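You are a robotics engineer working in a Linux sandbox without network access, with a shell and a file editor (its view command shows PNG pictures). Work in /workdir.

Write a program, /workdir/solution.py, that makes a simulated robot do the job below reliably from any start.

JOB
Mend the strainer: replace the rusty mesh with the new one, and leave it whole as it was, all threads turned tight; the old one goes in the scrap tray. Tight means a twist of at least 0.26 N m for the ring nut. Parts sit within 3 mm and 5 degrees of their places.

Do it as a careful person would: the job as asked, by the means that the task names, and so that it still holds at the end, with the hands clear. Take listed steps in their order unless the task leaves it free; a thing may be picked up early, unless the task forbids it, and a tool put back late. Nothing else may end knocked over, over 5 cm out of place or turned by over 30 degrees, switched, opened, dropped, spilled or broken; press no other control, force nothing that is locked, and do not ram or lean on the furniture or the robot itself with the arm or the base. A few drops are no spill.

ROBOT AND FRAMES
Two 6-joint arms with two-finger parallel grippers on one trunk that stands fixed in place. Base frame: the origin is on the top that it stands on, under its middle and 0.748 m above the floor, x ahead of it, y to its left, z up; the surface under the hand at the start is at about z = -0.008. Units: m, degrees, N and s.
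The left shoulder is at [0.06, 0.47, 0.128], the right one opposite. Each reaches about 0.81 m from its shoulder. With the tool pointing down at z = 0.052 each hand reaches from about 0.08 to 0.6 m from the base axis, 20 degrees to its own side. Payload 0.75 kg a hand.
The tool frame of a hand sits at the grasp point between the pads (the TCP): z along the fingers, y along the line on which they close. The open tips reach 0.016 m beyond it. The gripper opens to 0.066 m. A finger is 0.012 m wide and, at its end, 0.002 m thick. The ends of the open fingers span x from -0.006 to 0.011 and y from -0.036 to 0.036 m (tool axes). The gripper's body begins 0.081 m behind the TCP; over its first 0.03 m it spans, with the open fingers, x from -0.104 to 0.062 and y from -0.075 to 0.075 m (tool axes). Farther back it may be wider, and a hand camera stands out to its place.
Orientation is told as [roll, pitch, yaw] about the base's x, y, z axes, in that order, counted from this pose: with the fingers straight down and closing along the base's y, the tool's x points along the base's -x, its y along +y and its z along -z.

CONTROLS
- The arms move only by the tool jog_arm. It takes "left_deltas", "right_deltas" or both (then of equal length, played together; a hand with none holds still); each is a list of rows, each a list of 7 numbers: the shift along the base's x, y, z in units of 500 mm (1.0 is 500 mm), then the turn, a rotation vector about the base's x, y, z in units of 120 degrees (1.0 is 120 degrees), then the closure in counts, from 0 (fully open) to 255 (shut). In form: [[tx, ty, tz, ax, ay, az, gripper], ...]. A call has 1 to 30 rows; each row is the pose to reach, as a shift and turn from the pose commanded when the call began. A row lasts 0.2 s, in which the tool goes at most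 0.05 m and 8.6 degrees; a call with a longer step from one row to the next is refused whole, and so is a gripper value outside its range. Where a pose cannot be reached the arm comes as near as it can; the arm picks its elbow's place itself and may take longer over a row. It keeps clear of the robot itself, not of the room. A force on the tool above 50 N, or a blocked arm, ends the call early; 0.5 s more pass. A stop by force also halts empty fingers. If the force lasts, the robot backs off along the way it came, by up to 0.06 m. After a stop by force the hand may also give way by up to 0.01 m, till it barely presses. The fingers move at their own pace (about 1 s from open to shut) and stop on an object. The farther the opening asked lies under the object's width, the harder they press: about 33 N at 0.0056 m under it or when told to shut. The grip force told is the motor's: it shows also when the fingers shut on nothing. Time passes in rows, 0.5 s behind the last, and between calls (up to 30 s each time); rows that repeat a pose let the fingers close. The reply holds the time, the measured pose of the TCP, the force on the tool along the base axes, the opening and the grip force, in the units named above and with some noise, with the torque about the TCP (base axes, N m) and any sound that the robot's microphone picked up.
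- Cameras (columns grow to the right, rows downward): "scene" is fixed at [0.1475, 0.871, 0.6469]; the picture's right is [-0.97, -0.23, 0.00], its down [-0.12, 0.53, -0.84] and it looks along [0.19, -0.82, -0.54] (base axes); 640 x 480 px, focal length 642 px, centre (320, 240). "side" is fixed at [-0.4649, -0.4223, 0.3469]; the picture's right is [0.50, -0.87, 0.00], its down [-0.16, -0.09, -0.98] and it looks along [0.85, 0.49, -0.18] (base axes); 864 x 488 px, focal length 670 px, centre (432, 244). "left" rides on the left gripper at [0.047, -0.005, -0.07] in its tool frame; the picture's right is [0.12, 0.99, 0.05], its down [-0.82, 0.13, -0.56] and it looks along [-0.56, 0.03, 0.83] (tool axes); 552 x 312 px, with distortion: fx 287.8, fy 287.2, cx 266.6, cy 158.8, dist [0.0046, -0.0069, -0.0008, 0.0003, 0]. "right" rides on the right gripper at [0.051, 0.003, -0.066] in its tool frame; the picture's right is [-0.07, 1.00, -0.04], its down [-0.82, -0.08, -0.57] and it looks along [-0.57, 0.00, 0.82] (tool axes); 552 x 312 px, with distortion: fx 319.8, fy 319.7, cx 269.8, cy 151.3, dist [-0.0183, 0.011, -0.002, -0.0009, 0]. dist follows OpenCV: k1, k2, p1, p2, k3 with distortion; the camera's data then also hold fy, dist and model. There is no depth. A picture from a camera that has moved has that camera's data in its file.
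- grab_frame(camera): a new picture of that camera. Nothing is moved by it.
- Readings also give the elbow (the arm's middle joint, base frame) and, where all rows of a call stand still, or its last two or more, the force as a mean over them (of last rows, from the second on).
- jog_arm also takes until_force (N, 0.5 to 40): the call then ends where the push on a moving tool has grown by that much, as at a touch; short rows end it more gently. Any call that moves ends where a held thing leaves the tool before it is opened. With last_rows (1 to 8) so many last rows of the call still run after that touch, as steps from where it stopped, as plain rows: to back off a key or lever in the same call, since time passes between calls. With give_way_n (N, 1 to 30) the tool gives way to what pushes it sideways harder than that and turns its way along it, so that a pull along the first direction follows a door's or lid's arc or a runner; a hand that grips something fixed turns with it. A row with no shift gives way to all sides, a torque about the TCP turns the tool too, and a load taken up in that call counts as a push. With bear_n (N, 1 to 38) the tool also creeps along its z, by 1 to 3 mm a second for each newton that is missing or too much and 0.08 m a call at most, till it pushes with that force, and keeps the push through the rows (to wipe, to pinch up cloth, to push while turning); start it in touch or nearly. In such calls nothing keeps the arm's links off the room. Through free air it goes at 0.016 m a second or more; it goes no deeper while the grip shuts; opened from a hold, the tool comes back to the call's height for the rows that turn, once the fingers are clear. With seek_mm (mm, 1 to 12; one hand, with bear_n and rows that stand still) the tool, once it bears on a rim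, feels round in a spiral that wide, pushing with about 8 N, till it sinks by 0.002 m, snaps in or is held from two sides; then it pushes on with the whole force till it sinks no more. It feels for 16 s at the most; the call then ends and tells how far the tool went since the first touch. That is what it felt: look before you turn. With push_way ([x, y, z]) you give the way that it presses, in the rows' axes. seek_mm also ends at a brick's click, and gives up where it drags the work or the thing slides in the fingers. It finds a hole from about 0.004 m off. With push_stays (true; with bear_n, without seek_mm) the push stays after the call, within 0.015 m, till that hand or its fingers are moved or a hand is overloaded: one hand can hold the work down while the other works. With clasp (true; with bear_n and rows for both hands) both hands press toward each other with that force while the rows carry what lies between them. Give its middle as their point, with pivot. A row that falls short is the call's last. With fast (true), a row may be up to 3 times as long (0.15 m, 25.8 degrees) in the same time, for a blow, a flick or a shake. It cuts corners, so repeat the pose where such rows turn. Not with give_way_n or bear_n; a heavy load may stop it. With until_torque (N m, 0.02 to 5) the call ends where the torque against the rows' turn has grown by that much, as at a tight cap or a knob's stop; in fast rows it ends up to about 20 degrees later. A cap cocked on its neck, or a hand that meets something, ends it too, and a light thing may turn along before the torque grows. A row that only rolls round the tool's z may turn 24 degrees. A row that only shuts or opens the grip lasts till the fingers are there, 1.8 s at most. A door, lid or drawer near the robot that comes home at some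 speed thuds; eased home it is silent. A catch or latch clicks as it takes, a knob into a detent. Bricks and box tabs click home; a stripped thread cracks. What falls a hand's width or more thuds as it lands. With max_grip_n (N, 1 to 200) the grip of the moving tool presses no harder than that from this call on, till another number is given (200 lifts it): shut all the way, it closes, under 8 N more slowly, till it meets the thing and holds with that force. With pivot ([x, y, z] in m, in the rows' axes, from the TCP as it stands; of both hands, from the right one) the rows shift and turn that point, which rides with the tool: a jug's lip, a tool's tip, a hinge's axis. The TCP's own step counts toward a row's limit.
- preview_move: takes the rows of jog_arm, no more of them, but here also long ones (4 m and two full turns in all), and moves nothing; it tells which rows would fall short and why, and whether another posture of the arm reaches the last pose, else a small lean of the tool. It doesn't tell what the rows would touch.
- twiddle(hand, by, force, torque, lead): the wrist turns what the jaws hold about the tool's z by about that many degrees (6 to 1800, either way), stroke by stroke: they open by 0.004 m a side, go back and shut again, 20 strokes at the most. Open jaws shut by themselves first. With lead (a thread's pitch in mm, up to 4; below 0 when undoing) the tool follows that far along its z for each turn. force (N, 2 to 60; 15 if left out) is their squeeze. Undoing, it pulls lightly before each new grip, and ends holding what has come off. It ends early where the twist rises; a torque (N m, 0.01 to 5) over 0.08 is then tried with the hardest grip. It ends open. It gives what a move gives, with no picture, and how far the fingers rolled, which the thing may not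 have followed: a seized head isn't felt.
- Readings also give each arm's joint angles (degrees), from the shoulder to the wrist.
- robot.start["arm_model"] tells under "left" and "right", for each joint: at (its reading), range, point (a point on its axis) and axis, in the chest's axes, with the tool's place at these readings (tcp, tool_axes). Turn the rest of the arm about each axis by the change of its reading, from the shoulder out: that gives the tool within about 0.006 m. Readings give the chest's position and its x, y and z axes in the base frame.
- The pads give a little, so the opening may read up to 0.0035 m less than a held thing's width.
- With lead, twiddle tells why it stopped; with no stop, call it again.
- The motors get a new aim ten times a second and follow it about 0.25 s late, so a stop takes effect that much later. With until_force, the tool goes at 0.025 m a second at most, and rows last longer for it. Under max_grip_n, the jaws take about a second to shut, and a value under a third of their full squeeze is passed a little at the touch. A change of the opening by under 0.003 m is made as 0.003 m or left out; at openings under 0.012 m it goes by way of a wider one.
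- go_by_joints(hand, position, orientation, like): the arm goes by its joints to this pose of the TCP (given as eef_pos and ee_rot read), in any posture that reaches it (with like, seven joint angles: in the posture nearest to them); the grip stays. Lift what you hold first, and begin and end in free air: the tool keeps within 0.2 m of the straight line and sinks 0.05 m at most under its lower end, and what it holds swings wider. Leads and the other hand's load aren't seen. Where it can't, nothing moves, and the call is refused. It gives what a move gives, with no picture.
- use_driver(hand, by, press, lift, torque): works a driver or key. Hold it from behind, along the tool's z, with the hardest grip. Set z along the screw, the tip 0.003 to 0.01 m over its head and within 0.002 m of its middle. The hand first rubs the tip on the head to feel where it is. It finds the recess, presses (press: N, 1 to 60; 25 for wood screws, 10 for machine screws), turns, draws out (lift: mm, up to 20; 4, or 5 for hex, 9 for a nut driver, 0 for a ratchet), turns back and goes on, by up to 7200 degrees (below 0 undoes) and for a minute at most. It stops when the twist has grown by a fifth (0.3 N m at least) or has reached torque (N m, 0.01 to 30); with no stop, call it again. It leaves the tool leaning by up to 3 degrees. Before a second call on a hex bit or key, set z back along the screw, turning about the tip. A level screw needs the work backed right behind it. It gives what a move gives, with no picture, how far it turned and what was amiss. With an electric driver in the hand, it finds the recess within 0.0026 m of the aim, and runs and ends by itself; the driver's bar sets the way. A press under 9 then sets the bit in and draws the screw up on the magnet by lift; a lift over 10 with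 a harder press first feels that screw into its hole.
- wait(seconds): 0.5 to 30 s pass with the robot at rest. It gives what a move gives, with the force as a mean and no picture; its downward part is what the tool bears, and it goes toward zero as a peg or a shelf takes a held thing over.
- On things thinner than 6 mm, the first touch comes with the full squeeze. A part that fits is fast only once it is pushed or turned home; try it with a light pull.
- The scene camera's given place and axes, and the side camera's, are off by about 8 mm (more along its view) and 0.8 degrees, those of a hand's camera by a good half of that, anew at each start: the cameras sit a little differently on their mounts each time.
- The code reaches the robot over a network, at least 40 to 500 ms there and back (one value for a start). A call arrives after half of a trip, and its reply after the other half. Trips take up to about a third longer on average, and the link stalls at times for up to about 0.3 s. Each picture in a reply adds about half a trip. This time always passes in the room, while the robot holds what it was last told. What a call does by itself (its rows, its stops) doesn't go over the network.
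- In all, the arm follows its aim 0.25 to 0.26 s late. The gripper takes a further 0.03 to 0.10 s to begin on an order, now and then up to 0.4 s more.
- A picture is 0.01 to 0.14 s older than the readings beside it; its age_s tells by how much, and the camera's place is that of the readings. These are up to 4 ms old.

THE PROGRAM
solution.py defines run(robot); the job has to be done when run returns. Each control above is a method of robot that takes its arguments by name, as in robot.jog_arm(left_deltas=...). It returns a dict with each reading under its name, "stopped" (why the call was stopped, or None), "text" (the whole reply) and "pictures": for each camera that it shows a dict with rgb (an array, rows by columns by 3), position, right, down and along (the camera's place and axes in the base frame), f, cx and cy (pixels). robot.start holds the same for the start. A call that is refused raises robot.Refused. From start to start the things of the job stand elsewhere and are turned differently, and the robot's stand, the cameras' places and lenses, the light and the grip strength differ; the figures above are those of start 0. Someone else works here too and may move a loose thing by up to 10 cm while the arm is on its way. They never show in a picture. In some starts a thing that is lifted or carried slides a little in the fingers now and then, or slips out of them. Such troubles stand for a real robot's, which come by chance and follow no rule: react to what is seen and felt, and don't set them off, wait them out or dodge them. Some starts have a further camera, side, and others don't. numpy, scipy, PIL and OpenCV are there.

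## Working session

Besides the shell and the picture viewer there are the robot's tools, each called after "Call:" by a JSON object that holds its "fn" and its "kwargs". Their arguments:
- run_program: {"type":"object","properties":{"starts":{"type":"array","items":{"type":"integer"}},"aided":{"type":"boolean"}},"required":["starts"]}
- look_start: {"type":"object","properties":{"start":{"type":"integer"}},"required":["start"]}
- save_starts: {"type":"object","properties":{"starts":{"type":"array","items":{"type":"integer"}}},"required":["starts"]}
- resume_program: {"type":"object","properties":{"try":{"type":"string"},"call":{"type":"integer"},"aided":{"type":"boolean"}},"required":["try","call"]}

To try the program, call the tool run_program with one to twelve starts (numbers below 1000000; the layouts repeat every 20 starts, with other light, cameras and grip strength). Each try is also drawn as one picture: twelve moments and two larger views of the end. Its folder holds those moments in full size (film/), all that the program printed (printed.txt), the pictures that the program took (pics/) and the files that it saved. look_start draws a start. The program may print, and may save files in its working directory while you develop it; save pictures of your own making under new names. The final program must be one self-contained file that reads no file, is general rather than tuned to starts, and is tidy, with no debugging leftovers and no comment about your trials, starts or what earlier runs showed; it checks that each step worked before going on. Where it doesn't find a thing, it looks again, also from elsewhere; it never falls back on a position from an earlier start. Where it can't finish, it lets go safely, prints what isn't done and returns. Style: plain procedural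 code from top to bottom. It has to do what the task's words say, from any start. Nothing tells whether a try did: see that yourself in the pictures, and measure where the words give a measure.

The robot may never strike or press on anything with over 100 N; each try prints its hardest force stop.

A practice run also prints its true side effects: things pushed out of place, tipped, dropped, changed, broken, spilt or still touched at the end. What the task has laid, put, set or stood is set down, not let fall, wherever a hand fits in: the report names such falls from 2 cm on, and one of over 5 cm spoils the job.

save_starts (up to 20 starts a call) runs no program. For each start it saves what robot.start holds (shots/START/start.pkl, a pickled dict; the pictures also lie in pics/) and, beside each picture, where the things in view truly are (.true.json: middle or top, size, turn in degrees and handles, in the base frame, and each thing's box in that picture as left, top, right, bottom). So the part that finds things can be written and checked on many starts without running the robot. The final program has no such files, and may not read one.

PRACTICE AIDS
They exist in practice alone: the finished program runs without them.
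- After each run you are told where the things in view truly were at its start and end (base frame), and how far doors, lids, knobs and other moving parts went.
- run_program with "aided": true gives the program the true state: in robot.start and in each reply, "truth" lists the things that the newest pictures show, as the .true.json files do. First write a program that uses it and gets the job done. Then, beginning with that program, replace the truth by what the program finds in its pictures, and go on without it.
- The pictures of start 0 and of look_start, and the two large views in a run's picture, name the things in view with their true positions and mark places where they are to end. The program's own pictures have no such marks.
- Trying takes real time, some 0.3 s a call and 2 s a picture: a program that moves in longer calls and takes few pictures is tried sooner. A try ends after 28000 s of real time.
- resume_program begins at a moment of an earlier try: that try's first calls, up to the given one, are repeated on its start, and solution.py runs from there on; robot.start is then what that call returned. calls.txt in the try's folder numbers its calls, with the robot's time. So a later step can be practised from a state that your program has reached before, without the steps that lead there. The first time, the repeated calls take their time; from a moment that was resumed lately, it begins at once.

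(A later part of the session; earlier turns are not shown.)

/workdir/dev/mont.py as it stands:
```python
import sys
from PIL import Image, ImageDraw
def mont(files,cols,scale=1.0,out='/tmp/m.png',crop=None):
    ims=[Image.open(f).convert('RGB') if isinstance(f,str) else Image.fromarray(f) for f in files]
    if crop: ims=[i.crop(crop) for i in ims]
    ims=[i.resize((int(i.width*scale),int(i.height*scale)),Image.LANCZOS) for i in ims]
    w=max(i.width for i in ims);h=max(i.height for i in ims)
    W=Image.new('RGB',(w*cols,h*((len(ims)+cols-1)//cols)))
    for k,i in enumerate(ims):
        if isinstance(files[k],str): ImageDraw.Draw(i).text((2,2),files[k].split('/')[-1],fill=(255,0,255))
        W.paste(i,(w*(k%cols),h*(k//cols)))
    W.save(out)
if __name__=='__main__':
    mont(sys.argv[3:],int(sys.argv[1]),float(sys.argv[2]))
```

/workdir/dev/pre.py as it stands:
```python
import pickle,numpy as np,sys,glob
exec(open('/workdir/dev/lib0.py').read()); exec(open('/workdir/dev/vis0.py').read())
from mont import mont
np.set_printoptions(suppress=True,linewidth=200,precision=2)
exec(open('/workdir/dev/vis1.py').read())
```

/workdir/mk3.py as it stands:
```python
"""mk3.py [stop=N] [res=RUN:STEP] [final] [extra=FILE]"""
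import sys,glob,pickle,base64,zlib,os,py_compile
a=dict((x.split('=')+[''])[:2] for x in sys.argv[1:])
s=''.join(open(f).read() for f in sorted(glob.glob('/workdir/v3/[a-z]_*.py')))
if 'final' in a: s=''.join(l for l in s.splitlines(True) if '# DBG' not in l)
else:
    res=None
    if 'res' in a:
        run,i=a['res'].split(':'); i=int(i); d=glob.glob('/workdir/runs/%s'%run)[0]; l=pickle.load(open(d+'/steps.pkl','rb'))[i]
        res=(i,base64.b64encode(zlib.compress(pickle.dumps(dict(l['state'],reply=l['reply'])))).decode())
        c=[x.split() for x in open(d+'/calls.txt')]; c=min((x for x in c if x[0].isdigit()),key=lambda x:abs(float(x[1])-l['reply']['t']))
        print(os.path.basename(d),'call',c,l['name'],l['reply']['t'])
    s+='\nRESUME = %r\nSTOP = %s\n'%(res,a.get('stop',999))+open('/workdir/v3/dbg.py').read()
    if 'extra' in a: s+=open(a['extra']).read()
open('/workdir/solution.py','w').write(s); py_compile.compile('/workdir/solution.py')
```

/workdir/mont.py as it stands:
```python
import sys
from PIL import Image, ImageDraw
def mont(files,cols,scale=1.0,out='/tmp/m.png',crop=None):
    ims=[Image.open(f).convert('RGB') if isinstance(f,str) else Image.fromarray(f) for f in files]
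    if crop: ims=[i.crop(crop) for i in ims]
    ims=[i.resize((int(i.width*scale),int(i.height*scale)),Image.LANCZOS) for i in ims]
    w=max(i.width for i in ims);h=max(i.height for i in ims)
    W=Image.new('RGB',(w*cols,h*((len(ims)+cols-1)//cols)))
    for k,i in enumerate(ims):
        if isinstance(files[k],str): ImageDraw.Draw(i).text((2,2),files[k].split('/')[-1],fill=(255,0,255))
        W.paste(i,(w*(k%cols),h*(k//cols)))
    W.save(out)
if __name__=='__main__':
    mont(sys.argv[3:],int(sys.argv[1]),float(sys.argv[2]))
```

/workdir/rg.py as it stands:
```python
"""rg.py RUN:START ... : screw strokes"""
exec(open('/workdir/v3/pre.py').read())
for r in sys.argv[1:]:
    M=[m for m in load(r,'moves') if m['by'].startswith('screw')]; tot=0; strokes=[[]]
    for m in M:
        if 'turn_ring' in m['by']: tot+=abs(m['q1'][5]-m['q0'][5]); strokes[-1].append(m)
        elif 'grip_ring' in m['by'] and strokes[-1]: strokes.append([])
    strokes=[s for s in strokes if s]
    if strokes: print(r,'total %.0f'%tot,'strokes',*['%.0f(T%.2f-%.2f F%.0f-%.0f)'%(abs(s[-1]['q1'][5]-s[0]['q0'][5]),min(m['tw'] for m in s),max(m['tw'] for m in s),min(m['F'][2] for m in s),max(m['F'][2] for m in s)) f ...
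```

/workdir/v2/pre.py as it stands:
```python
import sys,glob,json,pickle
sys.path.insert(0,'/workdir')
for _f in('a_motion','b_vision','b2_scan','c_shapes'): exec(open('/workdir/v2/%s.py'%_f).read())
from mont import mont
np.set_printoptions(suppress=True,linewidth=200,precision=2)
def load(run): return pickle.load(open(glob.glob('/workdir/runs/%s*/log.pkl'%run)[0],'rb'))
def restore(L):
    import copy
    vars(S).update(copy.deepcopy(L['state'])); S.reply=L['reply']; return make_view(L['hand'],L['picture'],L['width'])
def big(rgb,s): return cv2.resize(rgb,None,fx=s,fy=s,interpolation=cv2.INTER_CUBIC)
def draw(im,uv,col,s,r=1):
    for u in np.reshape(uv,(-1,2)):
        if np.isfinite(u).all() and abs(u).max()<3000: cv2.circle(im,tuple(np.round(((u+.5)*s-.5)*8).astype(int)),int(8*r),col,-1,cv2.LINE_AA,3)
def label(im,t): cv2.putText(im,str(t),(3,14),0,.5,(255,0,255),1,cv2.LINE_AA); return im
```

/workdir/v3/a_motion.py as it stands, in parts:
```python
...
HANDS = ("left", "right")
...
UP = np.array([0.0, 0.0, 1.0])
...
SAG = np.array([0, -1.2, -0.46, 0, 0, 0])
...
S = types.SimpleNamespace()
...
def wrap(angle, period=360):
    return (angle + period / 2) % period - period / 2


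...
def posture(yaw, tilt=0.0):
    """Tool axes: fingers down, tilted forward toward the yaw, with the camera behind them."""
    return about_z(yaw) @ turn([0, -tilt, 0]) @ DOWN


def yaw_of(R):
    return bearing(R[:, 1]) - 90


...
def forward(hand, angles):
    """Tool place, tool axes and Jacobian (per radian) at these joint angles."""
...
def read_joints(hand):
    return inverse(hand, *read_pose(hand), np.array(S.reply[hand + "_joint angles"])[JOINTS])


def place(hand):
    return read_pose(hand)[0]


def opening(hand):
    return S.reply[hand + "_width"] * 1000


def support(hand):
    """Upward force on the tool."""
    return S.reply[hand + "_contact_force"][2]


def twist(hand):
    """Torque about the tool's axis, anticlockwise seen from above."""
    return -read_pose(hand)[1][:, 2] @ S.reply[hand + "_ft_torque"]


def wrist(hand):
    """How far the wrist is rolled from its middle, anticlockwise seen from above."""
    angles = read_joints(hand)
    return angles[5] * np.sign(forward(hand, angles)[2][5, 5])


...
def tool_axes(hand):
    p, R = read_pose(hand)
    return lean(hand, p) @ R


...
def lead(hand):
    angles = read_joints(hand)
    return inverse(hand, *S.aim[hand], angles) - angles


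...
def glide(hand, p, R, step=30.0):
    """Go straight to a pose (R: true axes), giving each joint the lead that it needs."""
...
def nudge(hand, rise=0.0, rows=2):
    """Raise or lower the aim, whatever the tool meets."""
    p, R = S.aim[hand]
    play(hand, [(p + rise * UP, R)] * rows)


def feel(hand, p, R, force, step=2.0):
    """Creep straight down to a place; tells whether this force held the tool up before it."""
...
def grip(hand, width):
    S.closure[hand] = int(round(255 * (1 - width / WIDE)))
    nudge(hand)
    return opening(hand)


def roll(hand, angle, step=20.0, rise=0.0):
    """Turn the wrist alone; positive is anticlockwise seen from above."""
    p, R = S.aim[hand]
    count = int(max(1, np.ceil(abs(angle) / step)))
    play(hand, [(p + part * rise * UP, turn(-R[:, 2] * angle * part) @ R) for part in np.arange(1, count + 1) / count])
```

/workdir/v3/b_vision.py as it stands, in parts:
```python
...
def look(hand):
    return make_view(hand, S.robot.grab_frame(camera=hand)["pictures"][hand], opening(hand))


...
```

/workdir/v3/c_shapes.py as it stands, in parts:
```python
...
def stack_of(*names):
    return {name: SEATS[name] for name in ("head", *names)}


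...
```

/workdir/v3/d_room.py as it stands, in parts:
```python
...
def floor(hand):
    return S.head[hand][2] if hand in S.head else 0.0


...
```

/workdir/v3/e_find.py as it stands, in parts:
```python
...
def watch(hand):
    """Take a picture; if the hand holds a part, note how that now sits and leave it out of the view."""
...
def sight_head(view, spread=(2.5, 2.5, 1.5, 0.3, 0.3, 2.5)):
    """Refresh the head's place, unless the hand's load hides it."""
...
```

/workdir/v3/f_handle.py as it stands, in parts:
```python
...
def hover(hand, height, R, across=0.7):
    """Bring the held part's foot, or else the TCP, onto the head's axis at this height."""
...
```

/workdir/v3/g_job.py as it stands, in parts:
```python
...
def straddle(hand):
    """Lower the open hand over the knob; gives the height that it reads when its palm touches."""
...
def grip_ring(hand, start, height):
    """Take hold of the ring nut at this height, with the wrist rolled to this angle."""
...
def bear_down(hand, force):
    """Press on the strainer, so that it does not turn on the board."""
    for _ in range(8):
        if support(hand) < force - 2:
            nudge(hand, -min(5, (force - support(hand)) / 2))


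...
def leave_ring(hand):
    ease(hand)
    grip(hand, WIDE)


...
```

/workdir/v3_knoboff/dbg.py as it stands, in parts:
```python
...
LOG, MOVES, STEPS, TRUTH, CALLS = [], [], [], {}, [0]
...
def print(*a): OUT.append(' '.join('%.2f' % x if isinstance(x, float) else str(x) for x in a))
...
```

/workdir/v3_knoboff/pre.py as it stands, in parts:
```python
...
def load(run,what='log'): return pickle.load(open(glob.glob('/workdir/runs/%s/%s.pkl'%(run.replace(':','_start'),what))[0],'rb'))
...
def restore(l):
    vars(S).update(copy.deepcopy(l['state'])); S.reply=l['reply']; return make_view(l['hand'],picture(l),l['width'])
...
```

```bash
cd /workdir && ls runs/029_start10; python3 - <<'E'
exec(open('/workdir/v3/pre.py').read())
for s in (10,11,14,15,32):
    L=load('029:%d'%s); print('==',s)
    last=None
    for i,l in enumerate(L):
        T={t['name']:t for t in l['truth'] or []}
        if i==0 and s==10: print(T)
        r=[t for n,t in T.items() if 'ring' in n]; h=T.get('strainer head'); b=[t for n,t in T.items() if 'bowl' in n]
        if r and h and 'screw' in l['tag']:
            x=(r[0]['foot_top_z'][0]*1000-h['foot_top_z'][0]*1000,r[0]['yaw'],h['yaw'],b[0]['yaw'] if b else 0)
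            if x!=last: print('L%d'%i,'z%.1f r%.0f h%.0f b%.0f |'%x,end=' ')
            last=x
    print()
E
```

```text
calls.txt
film
film.png
log.pkl
moves.pkl
out.txt
pics
printed.txt
solution.py
steps.pkl
== 10
{'new mesh': {'name': 'new mesh', 'centre': [0.241, -0.088, 0.026], 'size': [0.025, 0.025, 0.055], 'yaw': 146.0, 'tilt': 0, 'foot_top_z': [-0.002, 0.053]}, 'swirl plug': {'name': 'swirl plug', 'centre': [0.22, 0.069, 0.102], 'size': [0.029, 0.029, 0.022], 'yaw': -92.0, 'tilt': 0, 'foot_top_z': [0.091, 0.113]}, 'strainer bowl': {'name': 'strainer bowl', 'centre': [0.22, 0.069, 0.096], 'size': [0.047, 0.047, 0.095], 'yaw': -92.0, 'tilt': 0, 'foot_top_z': [0.048, 0.143]}, 'ring nut': {'name': 'ring nut', 'centre': [0.22, 0.069, 0.054], 'size': [0.057, 0.057, 0.019], 'yaw': -92.0, 'tilt': 0, 'foot_top_z': [0.045, 0.064]}, 'drain knob': {'name': 'drain knob', 'centre': [0.22, 0.069, 0.139], 'size': [0.048, 0.048, 0.016], 'yaw': -92.0, 'tilt': 0, 'foot_top_z': [0.131, 0.147]}, 'rusty mesh': {'name': 'rusty mesh', 'centre': [0.22, 0.069, 0.072], 'size': [0.025, 0.025, 0.055], 'yaw': -92.0, 'tilt': 0, 'foot_top_z': [0.044, 0.099]}, 'scrap': {'name': 'scrap', 'top': [0.351, -0.09, 0.002], 'size': [0.104, 0.094], 'yaw': -129.0}, 'strainer head': {'name': 'strainer head', 'centre': [0.22, 0.069, 0.028], 'size': [0.132, 0.08, 0.06], 'yaw': -92.0, 'tilt': 0, 'foot_top_z': [-0.002, 0.058]}, 'strainer board': {'name': 'strainer board', 'centre': [0.274, 0.079, -0.006], 'size': [0.5, 0.3, 0.008], 'yaw': -82.0, 'tilt': 0, 'foot_top_z': [-0.01, -0.002]}, 'scrap tray': {'name': 'scrap tray', 'centre': [0.351, -0.09, 0.009], 'size': [0.11, 0.1, 0.022], 'yaw': -129.0, 'tilt': 0, 'foot_top_z': [-0.002, 0.02]}, 'folded teal t-shirt': {'name': 'folded teal t-shirt', 'centre': [0.584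, -0.335, 0.004], 'size': [0.189, 0.229, 0.021], 'yaw': 97.0, 'tilt': 0, 'foot_top_z': [-0.008, 0.016]}, 'strainer leaflet': {'name': 'strainer leaflet', 'centre': [0.512, 0.371, 0.123], 'size': [0.42, 0.193, 0.265], 'yaw': -78.0, 'tilt': 0, 'foot_top_z': [-0.01, 0.255]}}
L10 z47.0 r-92 h-92 b-92 | L17 z49.0 r-150 h-90 b-78 | L19 z50.0 r151 h-91 b-79 | L21 z52.0 r93 h-91 b-79 | L23 z53.0 r34 h-90 b-78 | L82 z53.0 r-17 h-90 b-77 | L87 z53.0 r-17 h-90 b-78 | L89 z51.0 r36 h-90 b-78 | L91 z50.0 r90 h-91 b-79 | L94 z48.0 r147 h-94 b-82 | 
== 11
L7 z47.0 r-88 h-88 b-88 | L14 z49.0 r-150 h-88 b-88 | L16 z50.0 r149 h-88 b-88 | L18 z52.0 r89 h-88 b-88 | L21 z53.0 r29 h-87 b-87 | L80 z53.0 r-106 h-87 b-162 | L88 z51.0 r-47 h-90 b-165 | L90 z50.0 r133 h-91 b-166 | L92 z49.0 r-91 h-91 b-166 | L94 z47.0 r-26 h-91 b-166 | L96 z47.0 r-132 h-91 b-166 | L98 z46.0 r168 h-91 b-166 | L100 z46.0 r167 h-92 b-166 | L102 z46.0 r166 h-92 b-167 | 
== 14
L7 z47.0 r-100 h-100 b-100 | L15 z49.0 r-161 h-100 b-95 | L17 z51.0 r137 h-100 b-95 | L19 z52.0 r77 h-99 b-95 | L21 z53.0 r17 h-99 b-95 | L85 z53.0 r54 h-99 b0 | L93 z52.0 r105 h-100 b-1 | L95 z50.0 r161 h-100 b-1 | L97 z48.0 r-142 h-100 b-1 | L99 z47.0 r61 h-100 b-2 | 
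== 15
L10 z47.0 r-98 h-98 b-98 | L17 z48.0 r-156 h-89 b-28 | L19 z50.0 r144 h-89 b-28 | L21 z52.0 r80 h-89 b-27 | L23 z53.0 r20 h-88 b-27 | L85 z53.0 r-23 h-88 b-11 | L93 z51.0 r31 h-93 b-16 | L95 z49.0 r86 h-94 b-17 | L97 z48.0 r142 h-96 b-19 | L99 z46.0 r-115 h-97 b-20 | 
== 32
L34 z47.0 r-104 h-104 b-105 | L41 z49.0 r-166 h-104 b-97 | L44 z50.0 r132 h-104 b-98 | L46 z52.0 r72 h-104 b-98 | L48 z53.0 r11 h-104 b-98 | L107 z53.0 r-45 h-104 b-96 | L114 z51.0 r10 h-105 b-97 | L116 z50.0 r145 h-106 b-109 | L118 z48.0 r-159 h-106 b-109 | L120 z47.0 r-97 h-133 b168 | L122 z47.0 r-148 h-133 b168 | L126 z47.0 r-161 h-135 b166 | 
```

```bash
cd /workdir && python3 - <<'E'
exec(open('/workdir/v3/pre.py').read())
for d in sorted(glob.glob('runs/02[3-9]_start*')):
    try: L=pickle.load(open(d+'/log.pkl','rb')); M=pickle.load(open(d+'/moves.pkl','rb'))
    except Exception: continue
    M=[m for m in M if m['by'].startswith('screw') and 'turn_ring' in m['by']]
    if not M: continue
    print(d[5:], 'hand total %.0f'%sum(abs(m['q1'][5]-m['q0'][5]) for m in M),end=' ')
    last=None; tot=0
    for i,l in enumerate(L):
        T={t['name']:t for t in l['truth'] or []}
        r=T.get('ring nut'); h=T.get('strainer head'); b=T.get('strainer bowl')
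        if r and h and b and l['tag'].startswith('screw'):
            x=r['yaw']-h['yaw']
            if last is None: b0=b['yaw']-h['yaw']; h0=h['yaw']
            if last is not None and x!=last:
                tot+=(last-x+10)%360-10; print('| %.0f b%.0f h%.0f'%(tot,wrap(b['yaw']-h['yaw']-b0),h['yaw']-h0),end=' ')
            last=x
    print()
E
cat > xp/tight1.py <<'E'

_screw = screw
def tr(tag):
    look(HAND[0]); g=lambda n: TRUTH[n]
    print(tag, 'ring', g('ring nut')['yaw']-g('strainer head')['yaw'], 'bowl', g('strainer bowl')['yaw']-g('strainer head')['yaw'], 'head', g('strainer head')['yaw'], g('ring nut')['foot_top_z'], g('ring nut')['centre'], g('strainer bowl')['foot_top_z'], g('strainer bowl')['centre'], g('drain knob')['foot_top_z'])
HAND=[None]
def screw(hand):
    HAND[0]=hand
    _screw(hand)
    tr('after')
    zs=[]
    for w in (66, 60):
        for a in (150, 75, 0, -75, -150):
            grip(hand, 66)
            glide(hand, np.r_[place(hand)[:2], floor(hand)+87], posture(yaw_of(tool_axes(hand))))
            roll(hand, a - wrist(hand))
            R = posture(yaw_of(tool_axes(hand)))
            sight_head(watch(hand), (3, 3, 1.5, 0.5, 0.5, 6))
            hover(hand, 81, R, 0.7)
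            grip(hand, w)
            feel(hand, S.head[hand] + 70 * UP, R, 5, 1.5)
            print('palm', w, a, place(hand) - S.head[hand], place(hand)[2], support(hand))
            zs.append(place(hand)[2])
    grip(hand, 66)
    tr('felt')
    grip_ring(hand, 150, zs[0] + 4.5)
    print('z', place(hand)[2]-zs[0])
    bear_down(hand, 7)
    for i in range(40):
        roll(hand, -3, 3); print(wrist(hand), twist(hand), support(hand), place(hand)[2]-zs[0], opening(hand))
        if twist(hand) > 0.35: break
    leave_ring(hand)
    tr('end')
E
python3 mk3.py res=029_start10:8 extra=xp/tight1.py
```

```text
026_start1 hand total 1182 | 300 b0 h-3 | 605 b-1 h-3 | 908 b0 h-4 | 1166 b-1 h-7 
026_start3 hand total 1098 | 304 b0 h-2 | 603 b-1 h-6 | 905 b0 h-8 
027_start6 hand total 1126 | 303 b1 h-2 | 606 b1 h-2 | 907 b1 h-5 | 1059 b1 h-8 
027_start8 hand total 1190 | 302 b0 h-2 | 605 b0 h-4 | 909 b0 h-5 | 1093 b0 h-5 | 1159 b0 h-5 | 1164 b0 h-10 
029_start10 hand total 1086 | 307 b-1 h0 | 612 b-1 h-1 | 912 b-1 h-4 
029_start11 hand total 1179 | 298 b0 h-3 | 477 b0 h-4 | 701 b0 h-4 | 996 b0 h-4 | 1102 b0 h-4 | 1162 b0 h-4 | 1163 b0 h-5 
029_start14 hand total 1084 | 308 b0 h-1 | 612 b0 h-1 | 915 b0 h-1 | 1072 b-1 h-1 
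029_start15 hand total 1174 | 301 b0 h-5 | 605 b0 h-6 | 907 b0 h-8 | 1163 b0 h-9 
029_start32 hand total 1190 | 304 b0 h-1 | 528 b-11 h-2 | 832 b-11 h-2 | 1103 b-67 h-29 | 1154 b-67 h-29 | 1165 b-67 h-31 
029_start10 call ['423', '639.5', 's', 'jog_arm'] screw 639.5
```

Call:
{"fn": "resume_program", "kwargs": {"try": "029_start10", "call": 423, "aided": true}}

```text
start 10: the program ran to its end; ended at 1032 s after 298 calls; force stops 0; side effects: none; picture: runs/030_start10/film.png
truly, at the start (base frame, m): new mesh middle [0.241, -0.088, 0.026], turned 146.0 degrees; swirl plug middle [0.22, 0.069, 0.102], turned -92.0 degrees; strainer bowl middle [0.22, 0.069, 0.096], turned -92.0 degrees; ring nut middle [0.22, 0.069, 0.054], turned -92.0 degrees; drain knob middle [0.22, 0.069, 0.139], turned -92.0 degrees; rusty mesh middle [0.22, 0.069, 0.072], turned -92.0 degrees; scrap top [0.351, -0.09, 0.002], turned -129.0 degrees; scrap tray middle [0.351, -0.09, 0.009], turned -129.0 degrees; strainer head middle [0.22, 0.069, 0.028], turned -92.0 degrees; strainer board middle [0.274, 0.079, -0.006], turned -82.0 degrees; strainer leaflet middle [0.512, 0.371, 0.123], turned -78.0 degrees; teal t-shirt middle [0.583, -0.054, 0.022], its own corners (two of the hem, then the upper outer ends) [[0.661, -0.038, -0.009], [0.59, -0.056, -0.009], [0.52, 0.037, -0.009], [0.648, -0.122, -0.009]], the middle of its top edge [0.496, -0.043, -0.005], 20% lying open
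truly, at the end (base frame, m): new mesh middle [0.222, 0.073, 0.072], turned -166.0 degrees; swirl plug middle [0.222, 0.072, 0.102], turned -97.0 degrees; strainer bowl middle [0.222, 0.073, 0.096], turned -83.0 degrees; ring nut middle [0.221, 0.073, 0.054], turned -24.0 degrees; drain knob middle [0.222, 0.073, 0.139], turned -80.0 degrees; rusty mesh middle [0.356, -0.086, 0.03], turned 143.0 degrees; scrap top [0.352, -0.091, 0.002], turned -129.0 degrees; strainer leaflet middle [0.512, 0.371, 0.123], turned -78.0 degrees; strainer head middle [0.221, 0.073, 0.028], turned -96.0 degrees; strainer board middle [0.275, 0.078, -0.006], turned -82.0 degrees; scrap tray middle [0.352, -0.091, 0.009], turned -129.0 degrees; folded teal t-shirt middle [0.586, -0.34, 0.025], turned 99.0 degrees
 steps 9 t 1031.5 L 41 M 257
```

```bash
cd /workdir && cat runs/030_start10/out.txt; python3 rg.py 030:10
```

```text
#8 screw left t 639.50 L 0 M 0
palm [ 0.6 -1.5 77.3]
tight 0.26 0.06 0.42 1.30 7.70
tight 0.27 0.06 0.40 0.80 19.50
tight 0.31 0.06 0.38 1.20 18.20
tight 0.33 0.06 0.36 1.20 17.20
tight 0.36 0.06 0.34 1.20 14.00
tight 0.62 0.06 0.32 1.00 14.50
after ring 72.00 bowl 13.00 head -96.00 [0.045, 0.064] [0.221, 0.073, 0.054] [0.048, 0.143] [0.221, 0.073, 0.096] [0.131, 0.147]
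palm 66 150 [ 0.1 -0.  77.3] 75.80 5.40
palm 66 75 [ 0.3 -0.1 76.7] 75.60 6.30
palm 66 0 [ 0.  -1.1 77. ] 75.50 7.90
palm 66 -75 [-0.6 -0.6 76.4] 75.60 7.50
palm 66 -150 [ 0.3 -0.6 76.8] 75.70 14.30
palm 60 150 [ 1.5 -1.7 77. ] 75.60 11.60
palm 60 75 [ 1.3 -0.6 76.6] 75.50 13.00
palm 60 0 [ 0.4 -1.5 76.8] 75.40 8.40
palm 60 -75 [-0.1 -0.8 76.5] 75.60 8.60
palm 60 -150 [ 0.4 -0.3 77. ] 75.80 14.50
felt ring 72.00 bowl 13.00 head -96.00 [0.045, 0.064] [0.221, 0.073, 0.054] [0.048, 0.143] [0.222, 0.073, 0.096] [0.131, 0.147]
z 4.40
148.26 0.47 7.10 4.00 54.10
end ring 72.00 bowl 13.00 head -96.00 [0.045, 0.064] [0.221, 0.073, 0.054] [0.048, 0.143] [0.222, 0.073, 0.096] [0.131, 0.147]
030:10 total 1087 strokes 304(T0.02-0.10 F5-7) 304(T0.03-0.08 F1-10) 305(T0.00-0.11 F4-17) 167(T0.02-0.34 F3-20) 7(T0.31-0.68 F13-18) 
   end 15:0.04/5 10:0.03/6 5:0.07/5 0:0.14/7 -5:0.04/9 -11:0.04/8 -14:0.34/7 -16:0.33/20 -18:0.30/20 149:0.34/18 147:0.36/18 145:0.31/17 143:0.34/15 142:0.68/13
```

```bash
cd /workdir && tail -2 runs/030_start10/calls.txt && cat > xp/tight2.py <<'E'

def tr(tag):
    look(HAND[0]); g=lambda n: TRUTH[n]
    print(tag, 'ring', g('ring nut')['yaw']-g('strainer head')['yaw'], 'bowl', g('strainer bowl')['yaw']-g('strainer head')['yaw'], 'head', g('strainer head')['yaw'], g('ring nut')['centre'])
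HAND=[None]
def screw(hand):
    HAND[0]=hand
    S.reply = S.robot.wait(seconds=0.5)
    S.aim = {h: forward(h, read_joints(h) + SAG)[:2] for h in HANDS}
    S.stack = stack_of("ring", "bowl", "knob")
    palm = straddle(hand)
    for h in (3.5, 4.5, 5.5, 6.5, 7.5):
        try: grip_ring(hand, 150, palm + h)
        except Trouble as t: print(t); continue
        print('z', h, place(hand)[2]-palm, opening(hand))
        bear_down(hand, 15)
        for i in range(6):
            roll(hand, -1, 1); print(wrist(hand), twist(hand), support(hand), place(hand)[2]-palm, opening(hand), lead(hand)[5])
            if twist(hand) > 0.5: break
        for i in range(3):
            nudge(hand, rows=4); print('  rest', wrist(hand), twist(hand), support(hand), place(hand)[2]-palm, opening(hand), lead(hand)[5])
        leave_ring(hand)
        tr('end')
E
python3 mk3.py res=029_start10:8 extra=xp/tight2.py
```

```text
720 1026.1 s jog_arm
721 1031.5 s jog_arm
029_start10 call ['423', '639.5', 's', 'jog_arm'] screw 639.5
```

Call:
{"fn": "resume_program", "kwargs": {"try": "030_start10", "call": 721, "aided": true}}

```text
start 10: the program ran to its end; ended at 1279 s after 195 calls; force stops 0; side effects: none; picture: runs/031_start10/film.png
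truly, at the start (base frame, m): new mesh middle [0.241, -0.088, 0.026], turned 146.0 degrees; swirl plug middle [0.22, 0.069, 0.102], turned -92.0 degrees; strainer bowl middle [0.22, 0.069, 0.096], turned -92.0 degrees; ring nut middle [0.22, 0.069, 0.054], turned -92.0 degrees; drain knob middle [0.22, 0.069, 0.139], turned -92.0 degrees; rusty mesh middle [0.22, 0.069, 0.072], turned -92.0 degrees; scrap top [0.351, -0.09, 0.002], turned -129.0 degrees; scrap tray middle [0.351, -0.09, 0.009], turned -129.0 degrees; strainer head middle [0.22, 0.069, 0.028], turned -92.0 degrees; strainer board middle [0.274, 0.079, -0.006], turned -82.0 degrees; strainer leaflet middle [0.512, 0.371, 0.123], turned -78.0 degrees; teal t-shirt middle [0.583, -0.054, 0.022], its own corners (two of the hem, then the upper outer ends) [[0.661, -0.038, -0.009], [0.59, -0.056, -0.009], [0.52, 0.037, -0.009], [0.648, -0.122, -0.009]], the middle of its top edge [0.496, -0.043, -0.005], 20% lying open
truly, at the end (base frame, m): new mesh middle [0.238, 0.066, 0.072], turned -169.0 degrees; swirl plug middle [0.238, 0.065, 0.102], turned -100.0 degrees; strainer bowl middle [0.238, 0.065, 0.096], turned -85.0 degrees; ring nut middle [0.238, 0.066, 0.054], turned -30.0 degrees; drain knob middle [0.234, 0.066, 0.145], turned -83.0 degrees; rusty mesh middle [0.357, -0.086, 0.03], turned 143.0 degrees; scrap top [0.352, -0.091, 0.002], turned -129.0 degrees; strainer leaflet middle [0.512, 0.371, 0.123], turned -78.0 degrees; strainer head middle [0.238, 0.066, 0.028], turned -101.0 degrees; strainer board middle [0.275, 0.077, -0.006], turned -82.0 degrees; scrap tray middle [0.352, -0.091, 0.009], turned -129.0 degrees; folded teal t-shirt middle [0.586, -0.34, 0.025], turned 99.0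 degrees
 steps 9 t 1278.6 L 29 M 165
```

```bash
cd /workdir && cat runs/031_start10/out.txt
```

```text
#8 screw left t 639.50 L 0 M 0
palm [ 1.1 -0.2 76.7]
z 3.50 2.30 54.10
149.93 0.07 11.80 2.20 54.10 -0.57
149.78 0.24 12.20 2.20 54.10 -1.42
149.60 0.49 11.80 2.20 54.10 -2.25
148.91 0.57 10.90 2.20 54.10 -2.55
  rest 148.70 0.59 9.90 2.00 54.10 -2.34
  rest 148.58 0.56 8.20 2.00 54.10 -2.22
  rest 148.35 0.50 7.50 2.00 54.10 -2.00
end ring 72.00 bowl 13.00 head -97.00 [0.222, 0.072, 0.054]
z 4.50 4.70 54.10
148.99 0.05 15.60 4.20 54.10 -0.28
148.84 0.32 16.10 4.20 54.10 -1.13
148.42 0.41 12.50 4.10 54.10 -1.71
147.57 0.51 15.20 3.90 54.10 -1.87
  rest 147.36 0.42 14.60 3.90 54.10 -1.65
  rest 147.34 0.42 14.70 3.90 54.10 -1.63
  rest 147.18 0.36 14.20 3.90 54.10 -1.47
end ring 72.00 bowl 13.00 head -98.00 [0.222, 0.073, 0.054]
z 5.50 4.30 54.20
149.29 0.05 19.00 3.90 54.20 -0.00
149.23 0.16 19.60 3.90 54.20 -0.94
148.73 0.39 19.30 3.80 54.20 -1.44
148.63 0.61 14.90 4.10 54.20 -2.34
  rest 148.53 0.62 15.40 4.10 54.10 -2.24
  rest 148.51 0.63 15.70 4.10 54.10 -2.22
  rest 148.39 0.56 14.50 4.10 54.10 -2.10
end ring 72.00 bowl 13.00 head -99.00 [0.222, 0.073, 0.054]
z 6.50 3.90 54.40
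149.17 0.25 13.70 3.60 54.40 -0.75
149.06 0.44 9.60 3.60 54.40 -1.65
148.35 0.47 9.60 3.60 54.20 -1.94
147.15 0.53 3.70 3.80 54.20 -1.74
  rest 146.83 0.43 2.90 3.80 54.20 -1.42
  rest 146.72 0.37 1.90 3.80 54.20 -1.31
  rest 146.61 0.43 1.80 3.80 54.20 -1.20
end ring 72.00 bowl 15.00 head -101.00 [0.223, 0.072, 0.054]
the fingers miss the ring nut
   !! 1273.20 left take_turn/withdraw/travel/glide None pop
```

```bash
cd /workdir && python3 tr.py 031:10 125 166 head,knob | cut -c1-260
```

```text
125 l screw/bear_down/nudge 0.5,-0.0,80.1 y81 F 1,2,13 w54.4   
126 l screw/bear_down/nudge 0.6,-0.1,80.1 y81 F -0,2,12 w54.4   
127 l screw/bear_down/nudge 0.6,-0.2,80.1 y81 F -0,2,14 w54.4   
128 l screw/roll 0.6,-0.1,80.1 y81 F -1,2,14 w54.4   
129 l screw/roll 0.6,-0.2,80.1 y81 F -1,1,10 w54.4   
130 l screw/roll 0.7,-0.5,80.1 y80 F -1,0,10 w54.2   
131 l screw/roll 0.8,-0.5,80.3 y79 F -1,1,4 w54.2   
132 l screw/nudge 0.8,-0.5,80.3 y79 F -1,1,3 w54.2   
133 l screw/nudge 0.8,-0.5,80.3 y79 F -1,1,2 w54.2   
134 l screw/nudge 0.8,-0.5,80.3 y79 F -1,1,2 w54.2   
135 l leave_ring/grip/nudge 0.9,-0.4,80.3 y77 F -1,1,1 w66.0   
  L22 T:knob 223,72 z131 y-83 t0 T:head 223,72 z-2 y-101 t0
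136 l screw/grip_ring/glide 0.9,0.9,91.1 y77 F -2,4,-1 w66.0   
137 l screw/grip_ring/roll 1.4,0.2,91.3 y81 F -1,4,-0 w66.0   
  L23 head 0.32 d0.7,-0.5,-0.3 a0.0,-0.0; T:knob 223,72 z131 y-83 t0 T:head 223,72 z-2 y-101 t0
138 l hover/settle/creep 0.0,-0.8,87.1 y82 F -1,2,0 w66.0   
  L24 head 0.32 d-0.4,-0.1,0.2 a0.0,-0.1; T:knob 223,72 z131 y-83 t0 T:head 223,72 z-2 y-101 t0
139 l grip_ring/feel/creep -1.3,-0.8,85.9 y81 F -0,-0,1 w66.0    | 0.0,0.3,83.4/1 
141 l grip_ring/grip/nudge 1.5,0.9,82.4 y82 F 1,-1,3 w37.1   
142 l grip_ring/grip/nudge -1.3,2.4,83.3 y82 F -1,1,1 w66.0   
143 l screw/grip_ring/glide -1.7,3.1,89.2 y82 F 2,-4,-0 w66.0   
144 l screw/grip_ring/roll -1.6,3.2,89.9 y82 F 2,-4,0 w66.0   
  L25 head 0.31 d4.9,-1.7,-0.1 a0.5,0.6; T:knob 228,71 z131 y-81 t0 T:head 228,71 z-2 y-101 t0
145 l hover/settle/glide 0.4,1.4,86.7 y81 F -2,4,-1 w66.0   
146 l hover/settle/creep 1.1,-0.1,86.3 y82 F -2,4,-2 w66.0    | 0.4,-1.2,86.6/-0  | 0.4,-1.2,86.6/1  | 0.1,-1.3,86.6/-0  | -0.7,0.1,86.5/-0 
  L26 head 0.32 d0.1,0.6,-0.1 a-0.2,-0.5; T:knob 228,71 z131 y-81 t0 T:head 228,71 z-2 y-101 t0
151 l grip_ring/feel/creep -0.9,1.5,85.1 y82 F 1,-1,3 w66.0    | -0.7,0.6,82.5/1 
153 l grip_ring/grip/nudge 0.7,0.2,82.8 y81 F -0,-0,7 w36.7   
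154 l grip_ring/grip/nudge -5.7,-0.9,83.0 y81 F -6,2,7 w64.8   
155 l screw/grip_ring/glide -6.2,-0.1,88.5 y81 F 0,0,-2 w65.8   
156 l screw/grip_ring/roll -6.4,-0.4,88.7 y82 F 0,-0,-2 w65.8   
  L27 head 0.34 d6.2,-2.6,0.3 a0.1,0.4; T:knob 235,68 z131 y-81 t0 T:head 234,68 z-2 y-101 t0
157 l hover/settle/glide 0.7,-0.5,85.6 y82 F -2,3,0 w65.8   
  L28 head 0.32 d0.1,0.3,-0.2 a0.1,-0.5; T:knob 235,68 z131 y-81 t0 T:head 234,68 z-2 y-101 t0
158 l grip_ring/feel/creep 0.6,-0.4,84.1 y82 F -1,3,0 w65.8    | 0.4,-0.4,83.7/1  | -0.6,0.8,82.4/-1 
161 l grip_ring/grip/nudge 0.1,0.6,82.8 y82 F -0,2,3 w36.7   
162 l grip_ring/grip/nudge -7.1,-1.3,83.3 y82 F -6,4,10 w64.8   
163 l withdraw/travel/glide -7.5,-0.6,181.6 y82 F 1,0,-3 w65.6  pop 
164 l withdraw/travel/glide -18.9,267.6,246.0 y-43 F 1,-3,2 w65.6   
```

```bash
cd /workdir && python3 - <<'E'
exec(open('/workdir/v3/pre.py').read())
np.set_printoptions(precision=3)
for s in (10,11,14,15,32,2):
    L=load('029:%d'%s); M=load('029:%d'%s,'moves'); restore(L[0])
    for hand in HANDS:
        X=[];Y=[]
        for m in M:
            if m['hand']!=hand or 'glide' in m['by'] or m['foot'] is not None: continue
            p,R,J=forward(hand,m['q1']); J=J*np.array([.001]*3+[1]*3)[:,None]
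            X.append(m['l1']); Y.append(-J.T@np.r_[m['F'],m['T']])
        if len(X)<60: continue
        X=np.array(X);Y=np.array(Y)
        f=[np.polyfit(X[:,j],Y[:,j],1) for j in range(6)]
        print(s,hand,len(X),'k/deg',np.array([a[0] for a in f]),'zero at',np.array([-a[1]/a[0] for a in f]),'res',np.array([np.std(Y[:,j]-np.polyval(f[j],X[:,j])) for j in range(6)]))
E
```

```text
10 left 245 k/deg [1.418 1.216 2.196 0.784 0.467 0.122] zero at [-0.008 -1.729 -0.652 -0.027  0.5    0.002] res [0.338 1.816 1.037 0.197 0.549 0.051]
11 right 364 k/deg [1.254 1.428 2.178 0.597 0.636 0.128] zero at [-0.023 -1.887 -0.562 -0.032  0.068 -0.022] res [0.351 1.901 0.967 0.172 0.593 0.054]
14 right 266 k/deg [0.59  1.487 2.132 0.367 0.309 0.134] zero at [ 0.016 -1.762 -0.629 -0.11   0.155 -0.027] res [0.28  2.017 1.138 0.177 0.614 0.053]
15 right 282 k/deg [1.164 1.281 2.4   0.549 0.665 0.119] zero at [ 0.053 -1.777 -0.645 -0.044  0.312  0.005] res [0.317 1.968 1.105 0.231 0.597 0.06 ]
32 left 402 k/deg [1.421 1.865 2.655 0.593 0.751 0.142] zero at [-0.01  -1.85  -0.565  0.099  0.048  0.07 ] res [0.383 2.127 1.135 0.198 0.657 0.057]
2 right 127 k/deg [0.712 1.301 2.5   0.663 0.65  0.051] zero at [ 0.025 -1.797 -0.755  0.008  0.46   0.081] res [0.275 1.974 1.024 0.17  0.633 0.03 ]
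```

```bash
cd /workdir && python3 - <<'E'
exec(open('/workdir/v3/pre.py').read())
np.set_printoptions(precision=2)
M=load('029:32','moves'); restore(load('029:32')[0])
for i in list(range(491,503))+list(range(529,545))+list(range(569,582)):
    m=M[i]; p,R,J=forward(m['hand'],m['q1']); J=J*np.array([.001]*3+[1]*3)[:,None]
    print(i,m['by'][-16:],m['l1'],-J.T@np.r_[m['F'],m['T']],m['F'],m['T'])
E
```

```text
491 /grip_ring/glide [ 0.06 -2.39 -0.76  0.16  0.09 -0.14] [ 0.1  -1.13 -0.79  0.   -0.02 -0.02] [0.1, 0.4, -2.6] [-0.08, 0.02, 0.02]
492 w/grip_ring/roll [ 0.06 -2.29 -0.63  0.06 -0.2   0.88] [ 0.28 -0.82 -0.24  0.18  0.14 -0.01] [0.8, -1.0, -1.7] [0.09, -0.06, 0.01]
493 ver/settle/creep [-0.16 -2.34  0.17  0.18 -0.28  0.1 ] [ 0.35  0.16  1.67  0.15  1.08 -0.01] [1.9, -5.7, 0.1] [0.12, -0.01, 0.01]
494 ver/settle/creep [-0.1  -2.34  0.07  0.11  0.12 -0.05] [ 0.08  0.18  1.65  0.05  1.21 -0.03] [1.2, -5.4, -0.3] [-0.09, -0.07, 0.03]
495 _ring/feel/creep [ 0.19 -2.31 -0.08  0.02 -0.06  0.32] [0.27 0.04 1.5  0.12 1.01 0.02] [1.7, -5.3, -0.2] [0.09, 0.01, -0.02]
496 _ring/feel/creep [ 0.23 -2.31  0.08  0.   -0.2   0.35] [ 0.2   0.19  1.65  0.06  1.06 -0.03] [1.5, -5.6, 0.1] [0.1, 0.0, 0.03]
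497 _ring/grip/nudge [ 0.24 -2.31 -0.15 -0.09 -0.02  0.3 ] [ 0.08 -0.16  1.41  0.16  1.05  0.06] [1.4, -5.5, -0.7] [0.1, -0.09, -0.06]
498 /bear_down/nudge [ 0.22 -1.85 -0.12 -0.06 -0.15  0.26] [ 0.64  1.38  2.45 -0.04  0.99  0.  ] [2.6, -5.7, 3.0] [0.19, 0.35, -0.02]
499 /bear_down/nudge [ 0.24 -1.68  0.01 -0.12 -0.36  0.3 ] [ 0.56  1.57  1.86 -0.02  0.46  0.03] [2.0, -3.2, 3.7] [0.22, 0.33, -0.05]
500 /bear_down/nudge [ 0.27 -1.53  0.1  -0.18 -0.52  0.34] [0.67 2.57 2.52 0.   0.49 0.06] [2.3, -3.2, 5.9] [0.22, 0.36, -0.08]
501 w/turn_ring/roll [ 0.25 -1.41  0.01 -0.26 -0.42 -0.88] [ 0.67  2.6   2.18 -0.12 -0.12 -0.09] [1.9, -2.6, 7.1] [0.7, 0.49, 0.05]
502 w/turn_ring/roll [ 0.2  -1.35 -0.03 -0.14 -0.33 -0.61] [ 0.61 -1.33 -0.73  0.21  0.12 -0.03] [1.3, -0.1, -3.1] [-0.08, 0.01, 0.03]
529 w/turn_ring/roll [ 0.03 -0.67  0.14  0.03 -0.17 -1.63] [ 0.13  4.23  3.65 -0.35  0.41 -0.29] [0.5, -4.1, 10.0] [0.51, 0.28, 0.27]
530 /bear_down/nudge [ 0.05 -0.31  0.28 -0.04 -0.46 -0.58] [ 0.19  5.29  4.19 -0.09  0.04 -0.11] [1.0, -4.0, 13.2] [0.95, 0.24, 0.09]
531 /bear_down/nudge [ 0.01 -0.16  0.42  0.05 -0.72 -0.56] [-0.82  5.93  4.11 -0.39 -0.37 -0.08] [-1.4, -2.8, 15.0] [1.07, 0.19, 0.06]
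532 w/turn_ring/roll [ 0.01 -0.11  0.45  0.05 -0.77 -1.35] [ 0.21  5.77  3.78 -0.31 -0.42 -0.27] [0.2, -1.4, 14.4] [0.87, 0.36, 0.24]
533 /bear_down/nudge [ 0.03 -0.05  0.61  0.02 -1.   -0.93] [-0.18  6.78  4.15 -0.31 -0.73 -0.15] [-0.5, -0.8, 17.1] [1.09, 0.33, 0.12]
534 w/turn_ring/roll [ 0.04 -0.04  0.59 -0.02 -0.98 -1.3 ] [-0.12  6.07  3.57 -0.38 -0.67 -0.14] [-0.5, 0.0, 15.1] [0.82, 0.39, 0.11]
535 w/turn_ring/roll [ 0.02 -0.12  0.4   0.02 -0.66 -1.82] [ 0.35  6.19  4.19 -0.21 -0.38 -0.29] [0.6, -2.0, 15.5] [1.0, 0.32, 0.26]
536 w/turn_ring/roll [ 0.03 -0.05  0.37 -0.   -0.63 -1.39] [ 0.14  5.79  4.   -0.39 -0.42 -0.26] [0.3, -2.4, 14.8] [1.06, 0.47, 0.22]
537 /bear_down/nudge [ 0.05  0.02  0.49 -0.05 -0.83 -0.86] [-0.51  5.6   3.79 -0.54 -0.62 -0.17] [-0.9, -2.6, 14.8] [1.26, 0.46, 0.13]
538 /bear_down/nudge [ 0.05  0.07  0.62 -0.04 -1.02 -0.87] [-0.22  6.49  3.91 -0.42 -1.03 -0.14] [-0.5, -1.0, 17.2] [1.4, 0.51, 0.1]
539 w/turn_ring/roll [ 0.03  0.05  0.66  0.01 -1.07 -1.7 ] [-0.36  6.45  4.22 -0.58 -0.72 -0.24] [-0.8, -2.2, 16.8] [1.3, 0.52, 0.2]
540 w/turn_ring/roll [ 0.02  0.11  0.58  0.01 -0.97 -1.71] [ 0.25  6.87  4.3  -0.43 -0.88 -0.37] [0.1, -1.4, 17.9] [1.37, 0.52, 0.33]
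541 screw/nudge [ 0.03  0.09  0.62 -0.05 -1.   -1.07] [-0.2   6.73  4.23 -0.28 -1.05 -0.23] [-0.5, -1.9, 18.1] [1.66, 0.33, 0.2]
542 w/turn_ring/roll [ 0.05  0.1   0.56 -0.08 -0.91 -1.74] [-0.02  6.38  4.04 -0.42 -0.85 -0.39] [-0.5, -1.7, 16.8] [1.39, 0.38, 0.36]
543 screw/nudge [ 0.04  0.05  0.65 -0.06 -1.03 -1.16] [-0.13  6.66  4.36 -0.24 -0.79 -0.23] [-0.3, -2.3, 17.5] [1.48, 0.27, 0.21]
544 w/turn_ring/roll [ 0.03  0.09  0.56 -0.09 -0.94 -1.85] [ 0.24  6.16  4.08 -0.36 -0.67 -0.38] [0.2, -2.1, 16.1] [1.29, 0.42, 0.34]
569 _ring/feel/creep [-0.2  -0.24 -0.64  0.1   0.31 -0.29] [-0.01 -0.25 -0.97  0.05 -0.59  0.  ] [-0.6, 3.0, -0.3] [-0.01, -0.05, 0.0]
570 _ring/grip/nudge [-0.09 -0.2  -0.71  0.01  0.28 -0.25] [-0.18  0.61 -0.48  0.11 -0.52  0.03] [-1.0, 3.3, 1.3] [-0.12, -0.2, -0.02]
571 /bear_down/nudge [-0.09 -0.03 -0.42  0.01 -0.17 -0.26] [ 0.02  1.02 -0.24  0.15 -0.67  0.03] [-0.5, 3.2, 2.6] [0.06, -0.12, -0.03]
572 /bear_down/nudge [-0.09  0.09 -0.17  0.01 -0.54 -0.27] [-0.24  3.48  0.74 -0.06 -1.16 -0.01] [-1.5, 4.9, 8.4] [0.18, -0.03, 0.01]
573 /bear_down/nudge [-0.08  0.48  0.06 -0.   -0.94 -0.17] [-0.26  7.68  3.   -0.36 -1.54  0.05] [-1.6, 6.0, 18.1] [0.33, 0.34, -0.06]
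574 w/turn_ring/roll [-0.06  0.55 -0.11 -0.06 -0.64 -0.62] [ 0.06  6.13  2.27 -0.22 -1.15 -0.07] [-1.1, 5.7, 14.0] [0.03, 0.18, 0.06]
575 /bear_down/nudge [-0.06  0.64  0.04 -0.06 -0.89 -0.53] [-0.16  6.09  2.13 -0.3  -1.29 -0.06] [-1.6, 5.9, 14.1] [0.11, 0.2, 0.05]
576 /bear_down/nudge [-0.05  0.75  0.21 -0.07 -1.16 -0.42] [ 0.11  5.74  1.55  0.01 -1.57 -0.06] [-1.3, 7.3, 13.5] [0.17, -0.01, 0.06]
577 /bear_down/nudge [-0.05  0.83  0.43 -0.06 -1.47 -0.43] [ 0.    6.24  1.49 -0.1  -1.9  -0.04] [-1.7, 8.5, 14.9] [0.24, 0.1, 0.03]
578 /bear_down/nudge [-0.09  0.91  0.51  0.03 -1.58 -0.4 ] [-0.3   6.15  1.41 -0.24 -1.96 -0.02] [-2.3, 8.4, 14.8] [0.28, 0.15, 0.01]
579 /bear_down/nudge [-0.04  1.2   0.16 -0.13 -1.13 -0.1 ] [-0.16  9.66  3.85 -0.27 -1.77  0.04] [-1.7, 7.6, 22.5] [0.33, 0.26, -0.05]
580 w/turn_ring/roll [-0.05  1.26 -0.19 -0.12 -0.6  -0.7 ] [ 0.22  7.36  3.28 -0.3  -1.08 -0.06] [-0.5, 4.7, 17.0] [0.2, 0.37, 0.04]
581 w/turn_ring/roll [-0.04  1.26 -0.2  -0.12 -0.56 -0.59] [ 0.33  6.58  2.48 -0.35 -1.38 -0.08] [-0.5, 5.7, 15.6] [0.28, 0.48, 0.06]
```

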